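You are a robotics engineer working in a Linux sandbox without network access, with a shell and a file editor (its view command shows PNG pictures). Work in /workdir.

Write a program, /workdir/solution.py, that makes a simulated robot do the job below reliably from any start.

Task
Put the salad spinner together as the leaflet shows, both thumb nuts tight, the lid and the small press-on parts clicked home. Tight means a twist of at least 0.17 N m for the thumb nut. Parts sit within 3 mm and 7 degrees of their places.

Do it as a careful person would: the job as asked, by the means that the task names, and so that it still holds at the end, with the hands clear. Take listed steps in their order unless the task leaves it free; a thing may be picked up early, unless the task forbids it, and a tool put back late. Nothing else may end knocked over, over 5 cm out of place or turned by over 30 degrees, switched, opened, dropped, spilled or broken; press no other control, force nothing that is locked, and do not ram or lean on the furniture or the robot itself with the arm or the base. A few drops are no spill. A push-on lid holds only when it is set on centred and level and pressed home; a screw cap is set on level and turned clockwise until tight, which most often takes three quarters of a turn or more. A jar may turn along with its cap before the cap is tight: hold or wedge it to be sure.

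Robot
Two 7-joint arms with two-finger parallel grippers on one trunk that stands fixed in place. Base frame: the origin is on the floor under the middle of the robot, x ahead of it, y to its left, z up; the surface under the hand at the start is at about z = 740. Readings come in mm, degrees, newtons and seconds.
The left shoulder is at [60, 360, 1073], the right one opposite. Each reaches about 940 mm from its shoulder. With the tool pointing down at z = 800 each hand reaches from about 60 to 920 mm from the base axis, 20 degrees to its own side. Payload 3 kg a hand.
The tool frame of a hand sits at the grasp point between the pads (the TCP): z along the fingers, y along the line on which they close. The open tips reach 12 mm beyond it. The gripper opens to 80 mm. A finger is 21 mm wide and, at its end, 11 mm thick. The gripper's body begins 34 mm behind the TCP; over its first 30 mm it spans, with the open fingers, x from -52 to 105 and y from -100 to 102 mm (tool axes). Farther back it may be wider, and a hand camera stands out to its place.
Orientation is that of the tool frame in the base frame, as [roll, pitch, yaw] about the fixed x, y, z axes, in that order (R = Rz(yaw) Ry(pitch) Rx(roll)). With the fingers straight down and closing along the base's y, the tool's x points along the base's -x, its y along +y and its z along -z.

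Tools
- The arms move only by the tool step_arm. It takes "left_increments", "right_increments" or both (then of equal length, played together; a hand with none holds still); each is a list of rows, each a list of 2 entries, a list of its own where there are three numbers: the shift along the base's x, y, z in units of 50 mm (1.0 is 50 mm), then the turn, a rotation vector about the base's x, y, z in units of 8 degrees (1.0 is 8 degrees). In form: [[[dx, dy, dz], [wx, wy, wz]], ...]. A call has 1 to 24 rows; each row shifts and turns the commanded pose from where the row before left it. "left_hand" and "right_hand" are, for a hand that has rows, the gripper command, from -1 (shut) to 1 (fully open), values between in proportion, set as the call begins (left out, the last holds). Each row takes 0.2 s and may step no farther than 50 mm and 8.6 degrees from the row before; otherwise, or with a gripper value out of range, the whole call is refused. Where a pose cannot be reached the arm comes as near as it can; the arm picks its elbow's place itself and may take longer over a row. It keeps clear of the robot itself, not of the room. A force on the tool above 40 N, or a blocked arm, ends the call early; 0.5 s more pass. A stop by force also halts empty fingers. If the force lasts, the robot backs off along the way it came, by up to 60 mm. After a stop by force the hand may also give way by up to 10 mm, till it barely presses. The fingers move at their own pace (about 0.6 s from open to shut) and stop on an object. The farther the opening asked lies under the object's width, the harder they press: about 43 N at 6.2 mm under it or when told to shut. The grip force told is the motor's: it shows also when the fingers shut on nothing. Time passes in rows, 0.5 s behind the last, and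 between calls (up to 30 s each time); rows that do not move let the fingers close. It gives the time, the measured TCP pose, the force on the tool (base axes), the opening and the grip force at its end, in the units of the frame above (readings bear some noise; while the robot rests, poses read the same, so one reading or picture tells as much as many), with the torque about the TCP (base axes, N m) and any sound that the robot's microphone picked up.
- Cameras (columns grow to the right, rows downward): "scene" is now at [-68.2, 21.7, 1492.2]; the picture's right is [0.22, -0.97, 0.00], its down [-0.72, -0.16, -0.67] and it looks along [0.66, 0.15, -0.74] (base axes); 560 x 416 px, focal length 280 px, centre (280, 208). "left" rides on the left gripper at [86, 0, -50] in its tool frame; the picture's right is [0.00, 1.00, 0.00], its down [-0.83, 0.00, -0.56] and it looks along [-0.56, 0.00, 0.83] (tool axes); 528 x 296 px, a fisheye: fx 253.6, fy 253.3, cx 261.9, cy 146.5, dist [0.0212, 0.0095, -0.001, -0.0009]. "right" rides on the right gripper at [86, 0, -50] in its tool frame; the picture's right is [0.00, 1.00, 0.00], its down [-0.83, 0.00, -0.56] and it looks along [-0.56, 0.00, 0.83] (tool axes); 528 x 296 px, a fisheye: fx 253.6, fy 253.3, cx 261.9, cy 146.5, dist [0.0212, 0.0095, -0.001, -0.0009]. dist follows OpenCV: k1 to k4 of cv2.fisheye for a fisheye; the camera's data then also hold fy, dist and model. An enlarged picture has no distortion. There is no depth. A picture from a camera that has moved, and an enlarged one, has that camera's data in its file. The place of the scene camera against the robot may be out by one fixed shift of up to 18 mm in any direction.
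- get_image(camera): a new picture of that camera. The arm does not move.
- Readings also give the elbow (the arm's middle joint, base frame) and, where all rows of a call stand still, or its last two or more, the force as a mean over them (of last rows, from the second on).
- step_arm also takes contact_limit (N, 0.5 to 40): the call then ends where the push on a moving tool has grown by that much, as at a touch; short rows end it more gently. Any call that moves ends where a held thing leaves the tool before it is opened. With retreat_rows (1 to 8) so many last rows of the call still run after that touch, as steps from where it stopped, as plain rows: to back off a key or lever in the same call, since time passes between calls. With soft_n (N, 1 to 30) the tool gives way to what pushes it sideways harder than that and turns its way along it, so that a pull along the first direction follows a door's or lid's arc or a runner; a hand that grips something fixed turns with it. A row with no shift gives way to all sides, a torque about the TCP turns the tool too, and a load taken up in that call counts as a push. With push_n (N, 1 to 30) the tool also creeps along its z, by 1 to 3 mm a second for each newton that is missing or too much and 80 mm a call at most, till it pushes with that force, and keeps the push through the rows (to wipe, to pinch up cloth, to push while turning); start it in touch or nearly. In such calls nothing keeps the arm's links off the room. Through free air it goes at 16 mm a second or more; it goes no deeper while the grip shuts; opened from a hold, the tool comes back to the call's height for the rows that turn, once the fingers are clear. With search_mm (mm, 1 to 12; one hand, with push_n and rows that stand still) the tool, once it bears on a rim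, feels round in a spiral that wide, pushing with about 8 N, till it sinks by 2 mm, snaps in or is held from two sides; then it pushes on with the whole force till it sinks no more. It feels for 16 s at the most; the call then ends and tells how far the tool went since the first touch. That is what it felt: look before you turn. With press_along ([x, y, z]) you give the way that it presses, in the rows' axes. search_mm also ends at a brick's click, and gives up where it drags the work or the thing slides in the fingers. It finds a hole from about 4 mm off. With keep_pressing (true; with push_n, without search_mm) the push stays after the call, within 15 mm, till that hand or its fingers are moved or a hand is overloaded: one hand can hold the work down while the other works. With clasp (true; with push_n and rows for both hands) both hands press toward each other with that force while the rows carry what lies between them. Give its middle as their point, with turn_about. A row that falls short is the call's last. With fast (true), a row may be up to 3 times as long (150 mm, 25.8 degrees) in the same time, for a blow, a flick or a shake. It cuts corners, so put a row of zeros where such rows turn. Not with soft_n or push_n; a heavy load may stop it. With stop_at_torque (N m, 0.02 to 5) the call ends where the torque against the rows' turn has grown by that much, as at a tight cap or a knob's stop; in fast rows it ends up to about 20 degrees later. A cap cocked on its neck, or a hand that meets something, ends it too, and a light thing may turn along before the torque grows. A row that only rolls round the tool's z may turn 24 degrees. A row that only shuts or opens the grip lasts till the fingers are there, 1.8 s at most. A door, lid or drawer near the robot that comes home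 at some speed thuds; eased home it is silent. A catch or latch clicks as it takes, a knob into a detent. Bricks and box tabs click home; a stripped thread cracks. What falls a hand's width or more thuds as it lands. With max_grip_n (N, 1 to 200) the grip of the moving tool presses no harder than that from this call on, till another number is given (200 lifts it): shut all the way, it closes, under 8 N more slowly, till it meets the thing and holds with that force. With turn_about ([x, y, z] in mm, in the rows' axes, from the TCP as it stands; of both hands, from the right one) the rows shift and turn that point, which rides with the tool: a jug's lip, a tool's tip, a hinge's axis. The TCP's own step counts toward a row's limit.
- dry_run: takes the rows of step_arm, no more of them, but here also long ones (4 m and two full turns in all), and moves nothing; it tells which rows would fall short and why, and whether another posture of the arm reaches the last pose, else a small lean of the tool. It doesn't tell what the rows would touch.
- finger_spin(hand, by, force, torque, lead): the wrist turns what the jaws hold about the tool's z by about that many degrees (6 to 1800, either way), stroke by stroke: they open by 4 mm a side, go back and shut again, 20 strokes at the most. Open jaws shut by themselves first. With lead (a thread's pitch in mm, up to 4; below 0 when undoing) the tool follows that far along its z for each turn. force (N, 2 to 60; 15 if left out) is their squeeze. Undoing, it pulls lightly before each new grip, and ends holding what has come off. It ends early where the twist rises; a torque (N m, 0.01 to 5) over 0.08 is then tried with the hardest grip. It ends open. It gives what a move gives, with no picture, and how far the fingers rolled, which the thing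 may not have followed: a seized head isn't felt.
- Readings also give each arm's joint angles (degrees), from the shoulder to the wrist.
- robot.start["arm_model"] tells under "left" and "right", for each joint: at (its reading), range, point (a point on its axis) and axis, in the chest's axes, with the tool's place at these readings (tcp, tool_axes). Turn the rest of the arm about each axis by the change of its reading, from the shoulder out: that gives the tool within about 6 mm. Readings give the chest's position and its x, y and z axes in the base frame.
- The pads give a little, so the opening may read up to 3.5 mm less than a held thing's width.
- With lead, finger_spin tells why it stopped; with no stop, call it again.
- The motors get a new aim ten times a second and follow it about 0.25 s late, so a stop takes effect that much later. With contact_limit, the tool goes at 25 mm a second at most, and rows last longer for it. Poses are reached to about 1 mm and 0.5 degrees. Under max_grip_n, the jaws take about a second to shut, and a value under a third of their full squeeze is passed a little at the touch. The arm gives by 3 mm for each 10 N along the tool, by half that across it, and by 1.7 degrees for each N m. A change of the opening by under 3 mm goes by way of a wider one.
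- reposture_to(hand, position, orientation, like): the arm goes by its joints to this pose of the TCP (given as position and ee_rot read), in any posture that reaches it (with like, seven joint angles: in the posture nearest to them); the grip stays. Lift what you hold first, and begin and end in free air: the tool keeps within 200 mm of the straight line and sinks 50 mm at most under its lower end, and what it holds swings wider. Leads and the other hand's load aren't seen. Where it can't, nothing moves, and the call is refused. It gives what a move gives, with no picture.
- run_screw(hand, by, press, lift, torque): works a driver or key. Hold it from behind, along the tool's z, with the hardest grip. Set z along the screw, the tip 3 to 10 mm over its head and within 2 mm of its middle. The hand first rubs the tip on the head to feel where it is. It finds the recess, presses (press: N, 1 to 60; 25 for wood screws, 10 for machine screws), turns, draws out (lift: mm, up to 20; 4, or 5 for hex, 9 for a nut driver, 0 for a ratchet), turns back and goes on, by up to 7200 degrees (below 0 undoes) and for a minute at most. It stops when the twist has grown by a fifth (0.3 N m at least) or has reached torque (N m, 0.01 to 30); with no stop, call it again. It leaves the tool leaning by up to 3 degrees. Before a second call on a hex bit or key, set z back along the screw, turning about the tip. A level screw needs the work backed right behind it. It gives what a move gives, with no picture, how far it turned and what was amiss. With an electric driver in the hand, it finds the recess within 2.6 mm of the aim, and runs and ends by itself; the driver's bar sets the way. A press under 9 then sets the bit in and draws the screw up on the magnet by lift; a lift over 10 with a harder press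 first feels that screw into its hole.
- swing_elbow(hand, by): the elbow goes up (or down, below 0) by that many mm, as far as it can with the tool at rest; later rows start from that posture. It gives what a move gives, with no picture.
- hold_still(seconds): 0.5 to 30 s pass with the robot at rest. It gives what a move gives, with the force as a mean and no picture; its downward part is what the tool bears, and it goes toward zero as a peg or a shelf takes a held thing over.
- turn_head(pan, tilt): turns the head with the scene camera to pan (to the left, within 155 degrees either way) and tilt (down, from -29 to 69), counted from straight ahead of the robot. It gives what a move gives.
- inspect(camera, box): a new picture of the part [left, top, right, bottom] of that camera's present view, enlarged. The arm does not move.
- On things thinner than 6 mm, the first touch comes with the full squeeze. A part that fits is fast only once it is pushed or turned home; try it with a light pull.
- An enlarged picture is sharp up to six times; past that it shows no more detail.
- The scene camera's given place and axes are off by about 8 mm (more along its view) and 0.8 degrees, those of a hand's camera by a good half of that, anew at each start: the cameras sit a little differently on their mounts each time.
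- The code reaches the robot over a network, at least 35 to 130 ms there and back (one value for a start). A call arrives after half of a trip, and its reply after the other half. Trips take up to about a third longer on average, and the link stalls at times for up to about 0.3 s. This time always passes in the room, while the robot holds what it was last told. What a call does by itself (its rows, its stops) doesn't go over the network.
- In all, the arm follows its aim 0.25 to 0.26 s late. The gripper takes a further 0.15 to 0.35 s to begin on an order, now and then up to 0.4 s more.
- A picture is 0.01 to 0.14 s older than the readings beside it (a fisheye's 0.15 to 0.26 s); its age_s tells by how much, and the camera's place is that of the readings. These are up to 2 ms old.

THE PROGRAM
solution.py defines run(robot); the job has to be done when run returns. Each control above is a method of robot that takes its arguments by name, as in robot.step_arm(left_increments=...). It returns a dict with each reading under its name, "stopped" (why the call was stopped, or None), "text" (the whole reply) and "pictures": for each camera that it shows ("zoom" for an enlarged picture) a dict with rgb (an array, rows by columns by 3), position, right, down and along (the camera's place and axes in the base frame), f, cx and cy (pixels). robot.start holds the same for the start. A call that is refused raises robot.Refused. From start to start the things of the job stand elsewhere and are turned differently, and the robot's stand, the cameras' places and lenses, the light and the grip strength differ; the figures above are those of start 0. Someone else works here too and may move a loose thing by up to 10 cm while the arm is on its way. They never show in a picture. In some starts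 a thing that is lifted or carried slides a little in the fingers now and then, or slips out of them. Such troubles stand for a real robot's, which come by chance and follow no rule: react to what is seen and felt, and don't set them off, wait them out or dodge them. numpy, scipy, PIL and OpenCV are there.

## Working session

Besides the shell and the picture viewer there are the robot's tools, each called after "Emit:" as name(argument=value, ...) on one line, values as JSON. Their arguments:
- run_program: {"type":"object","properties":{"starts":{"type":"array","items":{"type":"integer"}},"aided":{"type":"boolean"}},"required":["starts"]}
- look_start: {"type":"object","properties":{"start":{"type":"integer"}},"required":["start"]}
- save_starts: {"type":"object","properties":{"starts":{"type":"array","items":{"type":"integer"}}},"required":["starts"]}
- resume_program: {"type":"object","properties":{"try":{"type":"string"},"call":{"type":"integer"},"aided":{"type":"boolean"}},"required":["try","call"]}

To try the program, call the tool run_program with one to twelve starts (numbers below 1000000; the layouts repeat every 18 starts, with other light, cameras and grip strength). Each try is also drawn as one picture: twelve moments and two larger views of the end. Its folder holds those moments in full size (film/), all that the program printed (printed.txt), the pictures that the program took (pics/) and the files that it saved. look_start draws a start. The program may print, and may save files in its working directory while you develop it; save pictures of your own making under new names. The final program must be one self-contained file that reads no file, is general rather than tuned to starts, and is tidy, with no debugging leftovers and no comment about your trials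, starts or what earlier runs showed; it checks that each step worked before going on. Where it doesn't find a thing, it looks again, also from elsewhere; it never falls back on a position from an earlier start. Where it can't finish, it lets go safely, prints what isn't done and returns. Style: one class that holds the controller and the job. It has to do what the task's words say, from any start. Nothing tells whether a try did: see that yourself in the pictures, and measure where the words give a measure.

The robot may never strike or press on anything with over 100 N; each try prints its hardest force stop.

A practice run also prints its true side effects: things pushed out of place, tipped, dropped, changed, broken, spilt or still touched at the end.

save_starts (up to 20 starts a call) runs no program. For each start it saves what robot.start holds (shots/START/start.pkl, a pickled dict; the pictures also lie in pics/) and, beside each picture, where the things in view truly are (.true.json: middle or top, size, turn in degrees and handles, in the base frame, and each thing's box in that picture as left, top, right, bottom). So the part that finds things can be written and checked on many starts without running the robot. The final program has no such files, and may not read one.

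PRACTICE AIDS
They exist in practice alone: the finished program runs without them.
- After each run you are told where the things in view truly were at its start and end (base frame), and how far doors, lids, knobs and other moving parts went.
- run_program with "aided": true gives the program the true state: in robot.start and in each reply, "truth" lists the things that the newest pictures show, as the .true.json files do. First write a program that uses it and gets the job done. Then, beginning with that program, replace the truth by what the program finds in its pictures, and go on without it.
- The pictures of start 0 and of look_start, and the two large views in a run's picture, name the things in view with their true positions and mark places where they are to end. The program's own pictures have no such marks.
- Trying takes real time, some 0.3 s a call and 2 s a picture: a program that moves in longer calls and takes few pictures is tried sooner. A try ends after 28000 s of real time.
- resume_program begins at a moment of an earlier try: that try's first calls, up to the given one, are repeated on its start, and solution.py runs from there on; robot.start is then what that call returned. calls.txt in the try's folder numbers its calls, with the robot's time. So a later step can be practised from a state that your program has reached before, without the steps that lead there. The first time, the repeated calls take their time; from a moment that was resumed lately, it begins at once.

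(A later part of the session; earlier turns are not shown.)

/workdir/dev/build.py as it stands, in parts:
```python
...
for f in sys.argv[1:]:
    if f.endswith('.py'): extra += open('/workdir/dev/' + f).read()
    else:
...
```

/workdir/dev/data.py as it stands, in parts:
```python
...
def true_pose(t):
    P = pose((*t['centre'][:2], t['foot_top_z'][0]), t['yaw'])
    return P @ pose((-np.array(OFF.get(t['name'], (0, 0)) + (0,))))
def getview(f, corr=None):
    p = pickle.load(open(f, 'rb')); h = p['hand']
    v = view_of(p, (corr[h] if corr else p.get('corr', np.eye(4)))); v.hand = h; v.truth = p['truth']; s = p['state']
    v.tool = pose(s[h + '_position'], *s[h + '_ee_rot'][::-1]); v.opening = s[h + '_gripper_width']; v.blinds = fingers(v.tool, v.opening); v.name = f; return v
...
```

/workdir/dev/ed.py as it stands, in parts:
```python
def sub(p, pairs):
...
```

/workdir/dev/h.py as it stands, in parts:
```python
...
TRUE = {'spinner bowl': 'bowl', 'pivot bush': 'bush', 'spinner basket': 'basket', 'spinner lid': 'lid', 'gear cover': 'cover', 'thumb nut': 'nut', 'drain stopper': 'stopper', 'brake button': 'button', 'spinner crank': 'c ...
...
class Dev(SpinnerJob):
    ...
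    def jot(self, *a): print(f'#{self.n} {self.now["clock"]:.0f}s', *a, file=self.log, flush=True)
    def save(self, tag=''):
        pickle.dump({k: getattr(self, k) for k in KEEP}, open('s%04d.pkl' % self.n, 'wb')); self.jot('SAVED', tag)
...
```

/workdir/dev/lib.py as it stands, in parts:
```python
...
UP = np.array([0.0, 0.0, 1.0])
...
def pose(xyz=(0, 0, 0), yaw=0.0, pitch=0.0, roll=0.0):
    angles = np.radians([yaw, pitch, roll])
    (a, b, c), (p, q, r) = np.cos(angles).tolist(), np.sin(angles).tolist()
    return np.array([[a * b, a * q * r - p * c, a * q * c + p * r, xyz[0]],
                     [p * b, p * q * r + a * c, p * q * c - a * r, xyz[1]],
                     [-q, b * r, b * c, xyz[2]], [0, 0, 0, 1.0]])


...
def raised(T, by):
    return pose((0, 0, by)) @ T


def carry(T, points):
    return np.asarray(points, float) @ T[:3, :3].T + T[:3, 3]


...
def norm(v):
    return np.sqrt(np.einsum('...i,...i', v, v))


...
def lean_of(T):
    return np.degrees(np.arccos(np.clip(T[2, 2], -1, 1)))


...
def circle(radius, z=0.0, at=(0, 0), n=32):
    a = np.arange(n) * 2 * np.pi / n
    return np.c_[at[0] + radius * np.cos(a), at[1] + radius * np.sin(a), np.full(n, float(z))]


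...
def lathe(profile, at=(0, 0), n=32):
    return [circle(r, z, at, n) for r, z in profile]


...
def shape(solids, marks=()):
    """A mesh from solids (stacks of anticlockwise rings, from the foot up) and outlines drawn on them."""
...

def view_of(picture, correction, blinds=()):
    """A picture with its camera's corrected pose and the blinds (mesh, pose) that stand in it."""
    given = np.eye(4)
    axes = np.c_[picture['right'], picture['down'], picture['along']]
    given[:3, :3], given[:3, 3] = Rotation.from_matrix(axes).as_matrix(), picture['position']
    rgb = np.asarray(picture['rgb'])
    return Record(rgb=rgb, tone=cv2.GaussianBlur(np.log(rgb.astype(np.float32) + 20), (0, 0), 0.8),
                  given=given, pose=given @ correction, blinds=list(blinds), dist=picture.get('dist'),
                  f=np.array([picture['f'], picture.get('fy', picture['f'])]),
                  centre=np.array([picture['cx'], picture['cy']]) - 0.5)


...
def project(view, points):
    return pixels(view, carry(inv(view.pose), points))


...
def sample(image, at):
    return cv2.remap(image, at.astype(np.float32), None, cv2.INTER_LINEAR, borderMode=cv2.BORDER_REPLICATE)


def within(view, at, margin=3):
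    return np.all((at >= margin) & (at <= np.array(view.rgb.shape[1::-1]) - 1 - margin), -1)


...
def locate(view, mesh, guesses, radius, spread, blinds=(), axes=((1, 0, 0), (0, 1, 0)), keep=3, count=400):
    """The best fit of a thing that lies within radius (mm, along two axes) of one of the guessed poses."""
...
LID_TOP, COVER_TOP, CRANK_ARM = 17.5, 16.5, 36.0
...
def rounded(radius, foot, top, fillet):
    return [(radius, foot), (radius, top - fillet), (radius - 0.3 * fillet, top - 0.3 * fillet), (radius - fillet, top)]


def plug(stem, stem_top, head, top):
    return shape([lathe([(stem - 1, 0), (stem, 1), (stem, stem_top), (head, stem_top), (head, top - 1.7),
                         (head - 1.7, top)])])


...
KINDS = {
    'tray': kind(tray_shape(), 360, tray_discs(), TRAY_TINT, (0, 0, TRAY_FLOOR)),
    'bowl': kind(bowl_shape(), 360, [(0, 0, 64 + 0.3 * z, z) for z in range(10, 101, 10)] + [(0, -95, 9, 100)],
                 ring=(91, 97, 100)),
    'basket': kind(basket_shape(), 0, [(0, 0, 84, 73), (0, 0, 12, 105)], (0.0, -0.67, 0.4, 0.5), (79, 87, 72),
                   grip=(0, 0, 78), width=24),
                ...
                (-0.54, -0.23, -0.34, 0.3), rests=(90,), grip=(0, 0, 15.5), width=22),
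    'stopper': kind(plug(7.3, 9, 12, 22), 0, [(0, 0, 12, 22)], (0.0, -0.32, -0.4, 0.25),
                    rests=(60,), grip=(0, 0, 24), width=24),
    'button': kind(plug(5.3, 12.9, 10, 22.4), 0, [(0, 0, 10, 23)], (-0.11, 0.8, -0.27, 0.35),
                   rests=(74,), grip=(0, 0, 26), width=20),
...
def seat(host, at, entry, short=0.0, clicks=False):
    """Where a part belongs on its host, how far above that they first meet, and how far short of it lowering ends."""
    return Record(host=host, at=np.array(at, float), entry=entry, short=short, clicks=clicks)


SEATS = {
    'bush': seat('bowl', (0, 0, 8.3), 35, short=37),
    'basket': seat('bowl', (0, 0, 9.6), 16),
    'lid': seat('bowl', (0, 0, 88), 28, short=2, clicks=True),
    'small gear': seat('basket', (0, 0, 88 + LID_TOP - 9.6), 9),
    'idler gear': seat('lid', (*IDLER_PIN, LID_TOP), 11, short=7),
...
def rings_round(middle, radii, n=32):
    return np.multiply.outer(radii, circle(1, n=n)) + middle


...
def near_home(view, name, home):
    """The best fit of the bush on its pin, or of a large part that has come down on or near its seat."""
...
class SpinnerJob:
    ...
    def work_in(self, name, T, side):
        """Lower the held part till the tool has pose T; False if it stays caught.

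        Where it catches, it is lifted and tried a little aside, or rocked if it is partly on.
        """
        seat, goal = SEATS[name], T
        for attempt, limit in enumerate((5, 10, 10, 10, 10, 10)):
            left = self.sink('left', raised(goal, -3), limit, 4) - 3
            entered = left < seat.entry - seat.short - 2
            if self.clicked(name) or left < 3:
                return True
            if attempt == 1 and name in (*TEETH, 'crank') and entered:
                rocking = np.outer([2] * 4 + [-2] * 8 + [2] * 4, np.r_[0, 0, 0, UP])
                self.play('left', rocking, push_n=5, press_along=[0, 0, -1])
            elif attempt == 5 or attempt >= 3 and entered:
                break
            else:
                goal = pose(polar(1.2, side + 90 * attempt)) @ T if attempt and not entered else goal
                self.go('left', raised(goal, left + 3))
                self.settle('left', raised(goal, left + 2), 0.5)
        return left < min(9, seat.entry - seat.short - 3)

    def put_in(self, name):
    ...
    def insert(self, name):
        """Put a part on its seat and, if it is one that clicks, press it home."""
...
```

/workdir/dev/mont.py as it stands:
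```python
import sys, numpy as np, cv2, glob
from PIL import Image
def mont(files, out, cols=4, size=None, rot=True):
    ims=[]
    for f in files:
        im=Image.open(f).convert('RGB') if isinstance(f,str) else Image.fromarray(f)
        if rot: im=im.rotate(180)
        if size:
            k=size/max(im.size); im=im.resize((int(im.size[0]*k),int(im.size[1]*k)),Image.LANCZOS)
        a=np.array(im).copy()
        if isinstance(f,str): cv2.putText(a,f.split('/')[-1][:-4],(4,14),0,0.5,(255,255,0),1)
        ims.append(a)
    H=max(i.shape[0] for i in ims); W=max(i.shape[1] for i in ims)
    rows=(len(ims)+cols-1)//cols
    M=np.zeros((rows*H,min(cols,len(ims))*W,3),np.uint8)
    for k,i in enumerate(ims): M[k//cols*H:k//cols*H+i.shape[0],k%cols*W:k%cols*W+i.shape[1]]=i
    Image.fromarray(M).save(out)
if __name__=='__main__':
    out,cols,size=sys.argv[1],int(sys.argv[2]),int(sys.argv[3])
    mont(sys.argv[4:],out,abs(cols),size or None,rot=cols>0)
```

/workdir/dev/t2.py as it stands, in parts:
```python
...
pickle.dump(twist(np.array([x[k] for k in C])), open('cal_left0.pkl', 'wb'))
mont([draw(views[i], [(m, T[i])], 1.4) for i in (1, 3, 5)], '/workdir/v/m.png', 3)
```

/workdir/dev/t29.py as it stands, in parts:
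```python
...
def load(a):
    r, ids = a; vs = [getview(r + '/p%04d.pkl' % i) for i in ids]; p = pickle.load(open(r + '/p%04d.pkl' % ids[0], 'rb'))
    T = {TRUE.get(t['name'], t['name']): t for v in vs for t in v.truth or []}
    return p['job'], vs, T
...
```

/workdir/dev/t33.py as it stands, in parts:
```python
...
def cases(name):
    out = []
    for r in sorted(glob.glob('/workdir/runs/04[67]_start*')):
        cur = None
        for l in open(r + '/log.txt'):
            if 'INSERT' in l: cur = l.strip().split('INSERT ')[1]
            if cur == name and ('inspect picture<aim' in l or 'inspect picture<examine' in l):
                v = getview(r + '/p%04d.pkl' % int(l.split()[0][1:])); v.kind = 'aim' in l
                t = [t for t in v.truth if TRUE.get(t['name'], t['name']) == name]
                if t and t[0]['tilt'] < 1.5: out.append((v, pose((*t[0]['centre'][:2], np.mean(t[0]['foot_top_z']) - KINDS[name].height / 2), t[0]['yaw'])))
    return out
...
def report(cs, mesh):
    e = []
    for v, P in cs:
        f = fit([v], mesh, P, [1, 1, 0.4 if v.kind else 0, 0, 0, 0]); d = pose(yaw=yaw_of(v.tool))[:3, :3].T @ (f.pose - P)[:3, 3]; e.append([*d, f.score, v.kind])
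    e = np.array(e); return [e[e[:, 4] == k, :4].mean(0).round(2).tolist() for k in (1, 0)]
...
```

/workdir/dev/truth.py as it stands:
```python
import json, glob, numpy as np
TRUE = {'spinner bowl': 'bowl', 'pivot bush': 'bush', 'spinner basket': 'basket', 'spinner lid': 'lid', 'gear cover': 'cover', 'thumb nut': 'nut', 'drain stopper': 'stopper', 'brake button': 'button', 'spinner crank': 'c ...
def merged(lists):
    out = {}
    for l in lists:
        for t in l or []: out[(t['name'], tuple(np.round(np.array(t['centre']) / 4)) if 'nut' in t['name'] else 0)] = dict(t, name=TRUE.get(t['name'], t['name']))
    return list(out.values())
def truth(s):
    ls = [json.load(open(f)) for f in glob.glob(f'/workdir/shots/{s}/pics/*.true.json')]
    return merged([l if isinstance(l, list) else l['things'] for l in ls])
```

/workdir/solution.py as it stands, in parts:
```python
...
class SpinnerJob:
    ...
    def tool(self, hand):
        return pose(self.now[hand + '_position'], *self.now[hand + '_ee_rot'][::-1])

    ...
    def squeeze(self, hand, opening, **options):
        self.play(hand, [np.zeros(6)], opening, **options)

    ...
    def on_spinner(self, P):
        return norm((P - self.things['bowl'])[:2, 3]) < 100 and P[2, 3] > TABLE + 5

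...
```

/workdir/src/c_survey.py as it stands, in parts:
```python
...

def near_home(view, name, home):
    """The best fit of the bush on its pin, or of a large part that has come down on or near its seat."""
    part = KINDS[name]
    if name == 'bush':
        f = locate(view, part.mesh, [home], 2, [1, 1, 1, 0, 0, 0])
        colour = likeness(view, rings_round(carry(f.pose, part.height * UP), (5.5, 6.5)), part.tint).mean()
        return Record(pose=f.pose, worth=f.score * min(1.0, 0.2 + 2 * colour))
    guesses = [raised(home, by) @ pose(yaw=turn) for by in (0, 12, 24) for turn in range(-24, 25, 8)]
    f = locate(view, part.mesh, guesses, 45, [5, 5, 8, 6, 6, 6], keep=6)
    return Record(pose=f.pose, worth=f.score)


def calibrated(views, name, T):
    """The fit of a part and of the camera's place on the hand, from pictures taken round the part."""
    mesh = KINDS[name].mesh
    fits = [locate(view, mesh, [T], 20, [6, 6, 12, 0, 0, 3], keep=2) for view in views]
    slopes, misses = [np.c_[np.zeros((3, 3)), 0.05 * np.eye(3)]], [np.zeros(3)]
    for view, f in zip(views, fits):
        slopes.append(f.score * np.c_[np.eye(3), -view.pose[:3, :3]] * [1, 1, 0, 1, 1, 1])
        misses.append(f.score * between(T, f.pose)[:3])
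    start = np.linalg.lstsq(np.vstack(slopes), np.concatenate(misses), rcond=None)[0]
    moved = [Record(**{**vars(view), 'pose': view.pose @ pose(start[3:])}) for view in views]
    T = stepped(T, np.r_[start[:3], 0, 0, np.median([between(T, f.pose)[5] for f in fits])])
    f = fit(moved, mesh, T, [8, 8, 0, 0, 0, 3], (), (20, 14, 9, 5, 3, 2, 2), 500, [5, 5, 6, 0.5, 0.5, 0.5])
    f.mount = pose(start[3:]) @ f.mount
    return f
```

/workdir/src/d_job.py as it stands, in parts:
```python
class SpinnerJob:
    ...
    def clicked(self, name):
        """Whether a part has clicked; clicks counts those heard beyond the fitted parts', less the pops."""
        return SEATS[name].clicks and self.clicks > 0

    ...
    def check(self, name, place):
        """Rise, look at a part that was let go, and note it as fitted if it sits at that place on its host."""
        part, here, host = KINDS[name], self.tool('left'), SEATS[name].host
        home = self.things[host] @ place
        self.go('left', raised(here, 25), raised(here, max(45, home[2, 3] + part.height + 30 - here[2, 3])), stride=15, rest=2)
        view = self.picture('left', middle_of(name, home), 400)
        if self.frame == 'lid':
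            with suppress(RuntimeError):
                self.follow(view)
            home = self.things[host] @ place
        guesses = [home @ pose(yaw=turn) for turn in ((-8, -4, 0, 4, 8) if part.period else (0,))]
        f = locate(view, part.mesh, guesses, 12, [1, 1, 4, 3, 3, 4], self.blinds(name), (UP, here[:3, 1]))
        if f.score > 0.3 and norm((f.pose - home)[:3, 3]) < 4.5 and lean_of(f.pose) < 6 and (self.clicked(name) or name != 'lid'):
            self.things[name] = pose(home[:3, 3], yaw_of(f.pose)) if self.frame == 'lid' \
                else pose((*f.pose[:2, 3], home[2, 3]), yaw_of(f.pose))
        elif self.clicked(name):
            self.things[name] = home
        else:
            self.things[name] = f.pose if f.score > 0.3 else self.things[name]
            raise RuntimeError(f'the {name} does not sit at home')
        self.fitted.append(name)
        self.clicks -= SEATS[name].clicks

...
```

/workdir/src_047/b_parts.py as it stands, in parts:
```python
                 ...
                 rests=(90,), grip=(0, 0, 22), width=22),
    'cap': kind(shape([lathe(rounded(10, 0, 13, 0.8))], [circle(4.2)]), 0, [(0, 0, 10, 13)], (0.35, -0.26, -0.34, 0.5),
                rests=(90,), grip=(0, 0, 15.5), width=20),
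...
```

```bash
cd /workdir/dev; export OMP_NUM_THREADS=1 OPENBLAS_NUM_THREADS=1; cat > /tmp/e2.py <<'E'
import sys; sys.path.insert(0, '/workdir/dev')
from ed import sub
sub('b_parts.py', [
("lathe([(stem - 1, 0), (stem, 1), (stem, stem_top)", "lathe([(stem - 1.55, 0), (stem, 2.1), (stem, stem_top)"),
("plug(7.3, 9, 12, 22)", "plug(7.1, 9.8, 12, 22)"), ("plug(5.3, 12.9, 10, 22.4)", "plug(5.5, 13.4, 10, 22.4)"),
("seat('bowl', (0, 0, 88), 28", "seat('bowl', (0, 0, 87.4), 28"), ("(0, 0, 88 + LID_TOP - 9.6)", "(0, 0, 87.4 + LID_TOP - 9.6)"),
])
sub('d_job.py', [
("            entered = left < seat.entry - seat.short - 2\n", "            depth = seat.entry - seat.short - left\n"),
("'crank') and entered:", "'crank') and depth > 2:"), ("attempt >= 3 and entered:", "attempt >= 3 and depth > 4:"),
("if attempt and not entered else goal", "if attempt and depth <= 4 else goal"),
("        return left < min(9, seat.entry - seat.short - 3)\n", "        return left < 9 and depth > 3\n"),
])
E
python /tmp/e2.py; cd /workdir; python dev/build.py h.py e10.py; cd dev; cat > t35.py <<'E'
from t33 import *
cs = cases('cap'); print('now', report(cs, KINDS['cap'].mesh))
for r, h, f, b in [(10, 13, 0.8, 0.8), (10, 12.7, 0.8, 0), (10, 12.7, 1.5, 0), (10.2, 12.7, 0.8, 0), (10, 12.7, 0.3, 0), (10, 12.5, 0.8, 0), (10, 12.5, 0.3, 0)]:
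    print(r, h, f, b, report(cs, shape([lathe([(r - b, 0)] * bool(b) + rounded(r, b, h, f))], [circle(4.2)])))
E
python t35.py & cat > t36.py <<'E'
"""bush on its pin against the empty pin"""
from data import *
import lib
out = {0: [], 1: []}
for r in sorted(glob.glob('/workdir/runs/04[67]_start*')):
    L = [l for l in open(r + '/log.txt') if 'inspect picture' in l]
    for l in L[:(200 if r.endswith('39') else 24)]:
        f = r + '/p%04d.pkl' % int(l.split()[0][1:]); v = getview(f, pickle.load(open(sorted(glob.glob(r + '/s0???.pkl'))[0], 'rb'))['correction'])
        T = {TRUE.get(t['name'], t['name']): t for t in v.truth or []}
        if 'bowl' not in T or 'aim' in l or ('basket' in T and norm(np.subtract(T['basket']['centre'], T['bowl']['centre'])[:2]) < 150): continue
        B = true_pose({**T['bowl'], 'name': 'bowl'}); home = B @ pose(SEATS['bush'].at)
        if norm((v.pose - B)[:2, 3]) > 130 or not within(v, project(v, home[:3, 3]), 40): continue
        on = 'bush' in T and norm(np.subtract(T['bush']['centre'][:2], B[:2, 3])) < 4
        g = near_home(v, 'bush', home); s = locate(v, KINDS['bush'].mesh, [home], 2, [1, 1, 1, 0, 0, 0]).score
        out[on].append('%.2f/%.2f%s' % (g.worth, s, 'c' if 'check' in l else ''))
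for k in out: print(k, *sorted(out[k]))
E
python t36.py > /tmp/a.txt; wait; cat /tmp/a.txt
```

```text
now [[0.71, -0.08, 0.18, 0.82], [0.45, -0.26, 0.0, 0.59]]
10 13 0.8 0.8 [[1.33, -0.11, 0.24, 0.6], [0.58, -0.27, 0.0, 0.58]]
10 12.7 0.8 0 [[0.89, -0.09, 0.43, 0.73], [0.24, -0.23, 0.0, 0.59]]
10 12.7 1.5 0 [[0.46, -0.04, 0.27, 0.52], [-0.05, -0.25, 0.0, 0.56]]
10.2 12.7 0.8 0 [[0.54, -0.09, 0.24, 0.84], [0.3, -0.34, 0.0, 0.61]]
10 12.7 0.3 0 [[0.75, -0.08, 0.23, 0.81], [0.46, -0.3, 0.0, 0.58]]
10 12.5 0.8 0 [[0.74, -0.07, 0.36, 0.6], [0.11, -0.23, 0.0, 0.58]]
10 12.5 0.3 0 [[0.87, -0.09, 0.39, 0.75], [0.34, -0.24, 0.0, 0.58]]
0 0.13/0.45 0.15/0.62 0.17/0.65 0.18/0.60 0.18/0.66 0.20/0.51 0.20/0.78 0.21/0.71 0.22/0.65 0.23/0.61 0.23/0.73 0.24/0.49 0.24/0.65 0.25/0.72 0.26/0.57 0.27/0.83 0.30/0.43 0.31/0.58 0.36/0.52 0.43/0.59 0.44/0.67 0.61/0.61
1 0.14/0.66c 0.14/0.72c 0.15/0.71c 0.15/0.75c 0.17/0.76c 0.17/0.80c 0.18/0.86c 0.18/0.86c 0.18/0.86c 0.18/0.89c 0.19/0.88c 0.19/0.89c 0.19/0.91c 0.19/0.92c 0.20/0.77c 0.20/0.81c 0.20/0.90c 0.20/0.93c 0.20/0.94c 0.21/0.82c 0.23/0.64c 0.53/0.53 0.56/0.56 0.76/0.76 0.93/0.93 0.93/0.93 0.93/0.93 0.94/0.94 0.95/0.95 0.95/0.95 0.95/0.95 0.95/0.95 0.95/0.95 0.95/0.95
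```

```bash
cd /workdir/dev; export OMP_NUM_THREADS=1 OPENBLAS_NUM_THREADS=1; cat > t37.py <<'E'
from data import *
from PIL import Image
out = {0: [], 1: []}
for r in sorted(glob.glob('/workdir/runs/04[67]_start*')):
    L = [l for l in open(r + '/log.txt') if 'inspect picture' in l]
    for l in L[:(60 if r.endswith('39') else 24)]:
        f = r + '/p%04d.pkl' % int(l.split()[0][1:]); v = getview(f, pickle.load(open(sorted(glob.glob(r + '/s0???.pkl'))[0], 'rb'))['correction'])
        T = {TRUE.get(t['name'], t['name']): t for t in v.truth or []}
        if 'bowl' not in T or 'aim' in l or ('basket' in T and norm(np.subtract(T['basket']['centre'], T['bowl']['centre'])[:2]) < 150): continue
        B = true_pose({**T['bowl'], 'name': 'bowl'}); home = B @ pose(SEATS['bush'].at)
        if norm((v.pose - B)[:2, 3]) > 130 or not within(v, project(v, home[:3, 3]), 40): continue
        on = 'bush' in T and norm(np.subtract(T['bush']['centre'][:2], B[:2, 3])) < 4
        c = project(v, carry(home, (0, 0, 6))); h = 26 * v.f[0] / norm(v.pose[:3, 3] - home[:3, 3])
        im = cv2.warpAffine(np.ascontiguousarray(v.rgb), np.array([[2 * h / 130, 0, c[0] - h], [0, 2 * h / 130, c[1] - h]]), (130, 130), flags=cv2.WARP_INVERSE_MAP | cv2.INTER_CUBIC)
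        out[on].append(im)
Image.fromarray(np.vstack([np.hstack(out[0][:8]), np.hstack(out[0][8:16]), np.hstack(out[1][:8]), np.hstack(out[1][-17:-9])])).save('/workdir/v/m.png')
E
python t37.py
```

```text
(no output)
```

View /workdir/v/m.png

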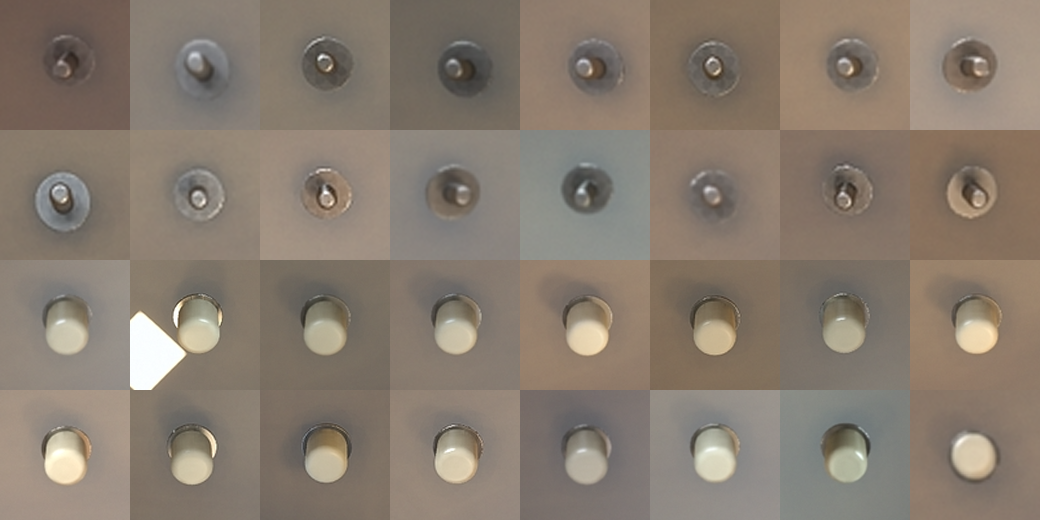

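```bash
cd /workdir/dev; export OMP_NUM_THREADS=1 OPENBLAS_NUM_THREADS=1; python - <<'E'
s = open('t36.py').read()
s = s.replace("""        g = near_home(v, 'bush', home); s = locate(v, KINDS['bush'].mesh, [home], 2, [1, 1, 1, 0, 0, 0]).score
        out[on].append('%.2f/%.2f%s' % (g.worth, s, 'c' if 'check' in l else ''))""",
"""        f = locate(v, KINDS['bush'].mesh, [home], 2, [1, 1, 1, 0, 0, 0])
        top, ground = (sample(v.tone, project(v, rings_round(carry(f.pose, 15 * UP), radii))).mean(2) for radii in (np.arange(1, 6.5), (22, 26)))
        out[on].append((np.percentile(top, 15) - np.median(ground), f.score))""").replace("print(k, *sorted(out[k]))", "print(k, *['%.2f/%.2f' % x for x in sorted(out[k])])")
open('t36.py', 'w').write(s)
E
python t36.py
```

```text
0 -0.67/0.49 -0.54/0.65 -0.53/0.78 -0.50/0.62 -0.50/0.83 -0.46/0.66 -0.45/0.73 -0.42/0.65 -0.40/0.52 -0.39/0.60 -0.36/0.58 -0.36/0.72 -0.34/0.71 -0.33/0.57 -0.32/0.45 -0.30/0.43 -0.29/0.67 -0.29/0.61 -0.26/0.61 -0.25/0.65 -0.24/0.51 -0.13/0.59
1 -0.46/0.53 0.24/0.66 0.29/0.72 0.31/0.75 0.32/0.76 0.33/0.76 0.33/0.93 0.33/0.71 0.35/0.89 0.36/0.89 0.36/0.64 0.36/0.77 0.38/0.56 0.38/0.80 0.40/0.88 0.40/0.95 0.40/0.86 0.41/0.91 0.41/0.86 0.41/0.95 0.41/0.92 0.41/0.93 0.41/0.95 0.41/0.95 0.41/0.93 0.41/0.90 0.41/0.95 0.42/0.94 0.42/0.82 0.42/0.93 0.42/0.86 0.43/0.95 0.44/0.94 0.45/0.81
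```

```bash
cd /workdir/dev; export OMP_NUM_THREADS=1 OPENBLAS_NUM_THREADS=1; cat > /tmp/e3.py <<'E'
import sys; sys.path.insert(0, '/workdir/dev')
from ed import sub
sub('c_survey.py', [(("def near_home(", "def calibrated("), '''def is_capped(view, bush):
    """Whether the bowl's pin bears the bush, whose top is evenly brighter than the floor round it."""
    top, floor = (sample(view.tone, project(view, rings_round(carry(bush, 15 * UP), radii))).mean(2)
                  for radii in (np.arange(1, 7), (22, 26)))
    return np.percentile(top, 15) > np.median(floor) + 0.05


def near_home(view, name, home):
    """The best fit of the bush on its pin, or of a large part that has come down on or near its seat."""
    if name == 'bush':
        f = locate(view, KINDS[name].mesh, [home], 2, [1, 1, 1, 0, 0, 0])
        return Record(pose=f.pose, worth=f.score * is_capped(view, f.pose))
    guesses = [raised(home, by) @ pose(yaw=turn) for by in (0, 12, 24) for turn in range(-24, 25, 8)]
    f = locate(view, KINDS[name].mesh, guesses, 45, [5, 5, 8, 6, 6, 6], keep=6)
    return Record(pose=f.pose, worth=f.score)


''')])
sub('b_parts.py', [("rounded(10, 0, 13, 0.8)", "rounded(10.2, 0, 12.8, 0.8)")])
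sub('d_job.py', [("""        if f.score > 0.3 and norm((f.pose - home)[:3, 3]) < 4.5 and lean_of(f.pose) < 6 and (self.clicked(name) or name != 'lid'):
""", """        borne_out = is_capped(view, f.pose) if name == 'bush' else self.clicked(name) or name != 'lid'
        if borne_out and f.score > 0.3 and norm((f.pose - home)[:3, 3]) < 4.5 and lean_of(f.pose) < 6:
""")])
E
python /tmp/e3.py; cd /workdir; python dev/build.py h.py e10.py; cd dev; timeout 560 python t27.py | cut -c1-110
```

```text
037_0 | bush 0.40 [ 446. -371.] | cap 0.37 [ 450. -370.]
037_11 | nut 1 0.31 [378. 349.] | nut 2 0.31 [378. 349.]
037_13 | nut 1 0.35 [426. 760.] | nut 2 0.35 [426. 760.]
037_17 | nut 1 0.48 [ 528. -179.] | nut 2 0.48 [ 528. -179.]
037_2 | stopper 0.30 [ 555. -210.]
037_4 | cap 0.30 [ 814. -223.]
039_1 large gear 0.54 | bush 0.38 [ 496. -372.] | stopper 0.34 [657.  57.]
039_11 | nut 1 0.30 [379. 335.] | nut 2 0.30 [379. 335.]
039_14 | stopper 0.39 [ 491. -283.] | cap 0.36 [ 488. -294.]
039_2
039_6 | nut 1 0.31 [424. 742.] | nut 2 0.31 [424. 742.]
039_8 | cap 0.33 [495. -43.]
043_1 large gear 0.55 | bush 0.38 [ 494. -370.] | stopper 0.37 [657.  56.]
043_14 | stopper 0.38 [ 476. -284.] | nut 1 0.37 [425. 698.]
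046_19 large gear 0.58 | bush 0.37 [ 494. -370.] | stopper 0.32 [654.  52.]
046_25 | bush 0.35 [ 497. -371.] | stopper 0.31 [853.  44.]
046_27 crank 0.57 idler gear 0.51 | cap 0.43 [ 448. -371.] | bush 0.43 [ 444. -372.]
046_28 nut 2 0.57 | nut 1 0.46 [378. 137.] | nut 2 0.46 [378. 137.]
046_29 | nut 1 0.44 [379. 139.] | nut 2 0.44 [379. 139.]
046_30 | bush 0.33 [ 447. -437.] | cap 0.31 [ 449. -427.]
046_31 | stopper 0.33 [801. 103.]
046_32 | nut 1 0.40 [429. 712.] | nut 2 0.40 [429. 712.]
046_33 | bush 0.40 [ 494. -371.] | cap 0.36 [528.  59.]
047_35 idler gear 0.59 | stopper 0.33 [804.  98.] | nut 1 0.31 [451. 129.]
047_36 crank 0.60 stopper 0.54 | bush 0.34 [ 446. -371.] | cap 0.31 [ 449. -370.]
047_37 large gear 0.45 stopper 0.55 | nut 1 0.59 [376. 765.] | nut 2 0.59 [376. 765.]
047_40 | stopper 0.33 [ 490. -185.] | bush 0.31 [ 448. -423.]
047_41
047_42 | bush 0.36 [ 446. -370.] | cap 0.33 [ 450. -369.]
047_46 | stopper 0.37 [754. -50.] | nut 1 0.35 [404. 814.]
047_50 | stopper 0.32 [800. -51.] | bush 0.32 [ 449. -471.]
```

```bash
cd /workdir; cp -r src src_048; cat > dev/e11.py <<'E'
import random
class Dropping(Whole):
    """practice of the recovery: the harness itself opens the fingers once or twice over the spinner"""
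    limit = 12
    def __init__(self, robot):
        super().__init__(robot)
        rnd = random.Random(str(robot.start['left_position']) + str(robot.start['right_position']))
        early = rnd.choice([('bush', 'entry'), ('basket', 'high'), ('basket', 'aim'), ('lid', 'high'), ('lid', 'aim'), ('lid', 'entry'), ('cover', 'high'), ('cover', 'aim'), ('large gear', 'aim')])
        late = rnd.choice([(n, w) for n in ('small gear', 'idler gear', 'nut 1', 'button', 'stopper', 'crank', 'cap', 'grip') for w in ('aim', 'entry')])
        self.drops = {early, late}
    def drop(self, when):
        held = self.held.get('left')
        if held and (held.name, when) in self.drops and self.on_spinner(self.tool('left')):
            self.drops.remove((held.name, when)); self.jot('DROP', held.name, when); print('[drop %s %s]' % (held.name, when), end=' ')
            self.squeeze('left', held.width + 8); self.squeeze('left', 0); self.squeeze('left', 0)
    def lift_elbow(self, hand): super().lift_elbow(hand); self.drop('high')
    def measure_hold(self, hand, view): super().measure_hold(hand, view); self.drop('aim')
    def aim(self, name): w = super().aim(name); self.drop('entry'); return w
Whole = Dropping
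E
python dev/build.py h.py e10.py e11.py; python -c "import ast;ast.parse(open('solution.py').read())"; cat dev/build.py
```

```text
import sys, glob, base64, zlib
src = ''.join(open(f).read() for f in sorted(glob.glob('/workdir/src/[a-z]_*.py')))
extra = ''
for f in sys.argv[1:]:
    if f.endswith('.py'): extra += open('/workdir/dev/' + f).read()
    else:
        if ':' in f:
            run, n = f.split(':'); f = glob.glob(f'/workdir/runs/{run}*/s%04d.pkl' % int(n))[0]; print(f)
        extra += '\nSTATE = %r\n' % base64.b64encode(zlib.compress(open(f, 'rb').read()))
open('/workdir/solution.py', 'w').write(src + extra)
open('/workdir/dev/lib.py', 'w').write(src)
compile(src + extra, 'solution.py', 'exec')
```

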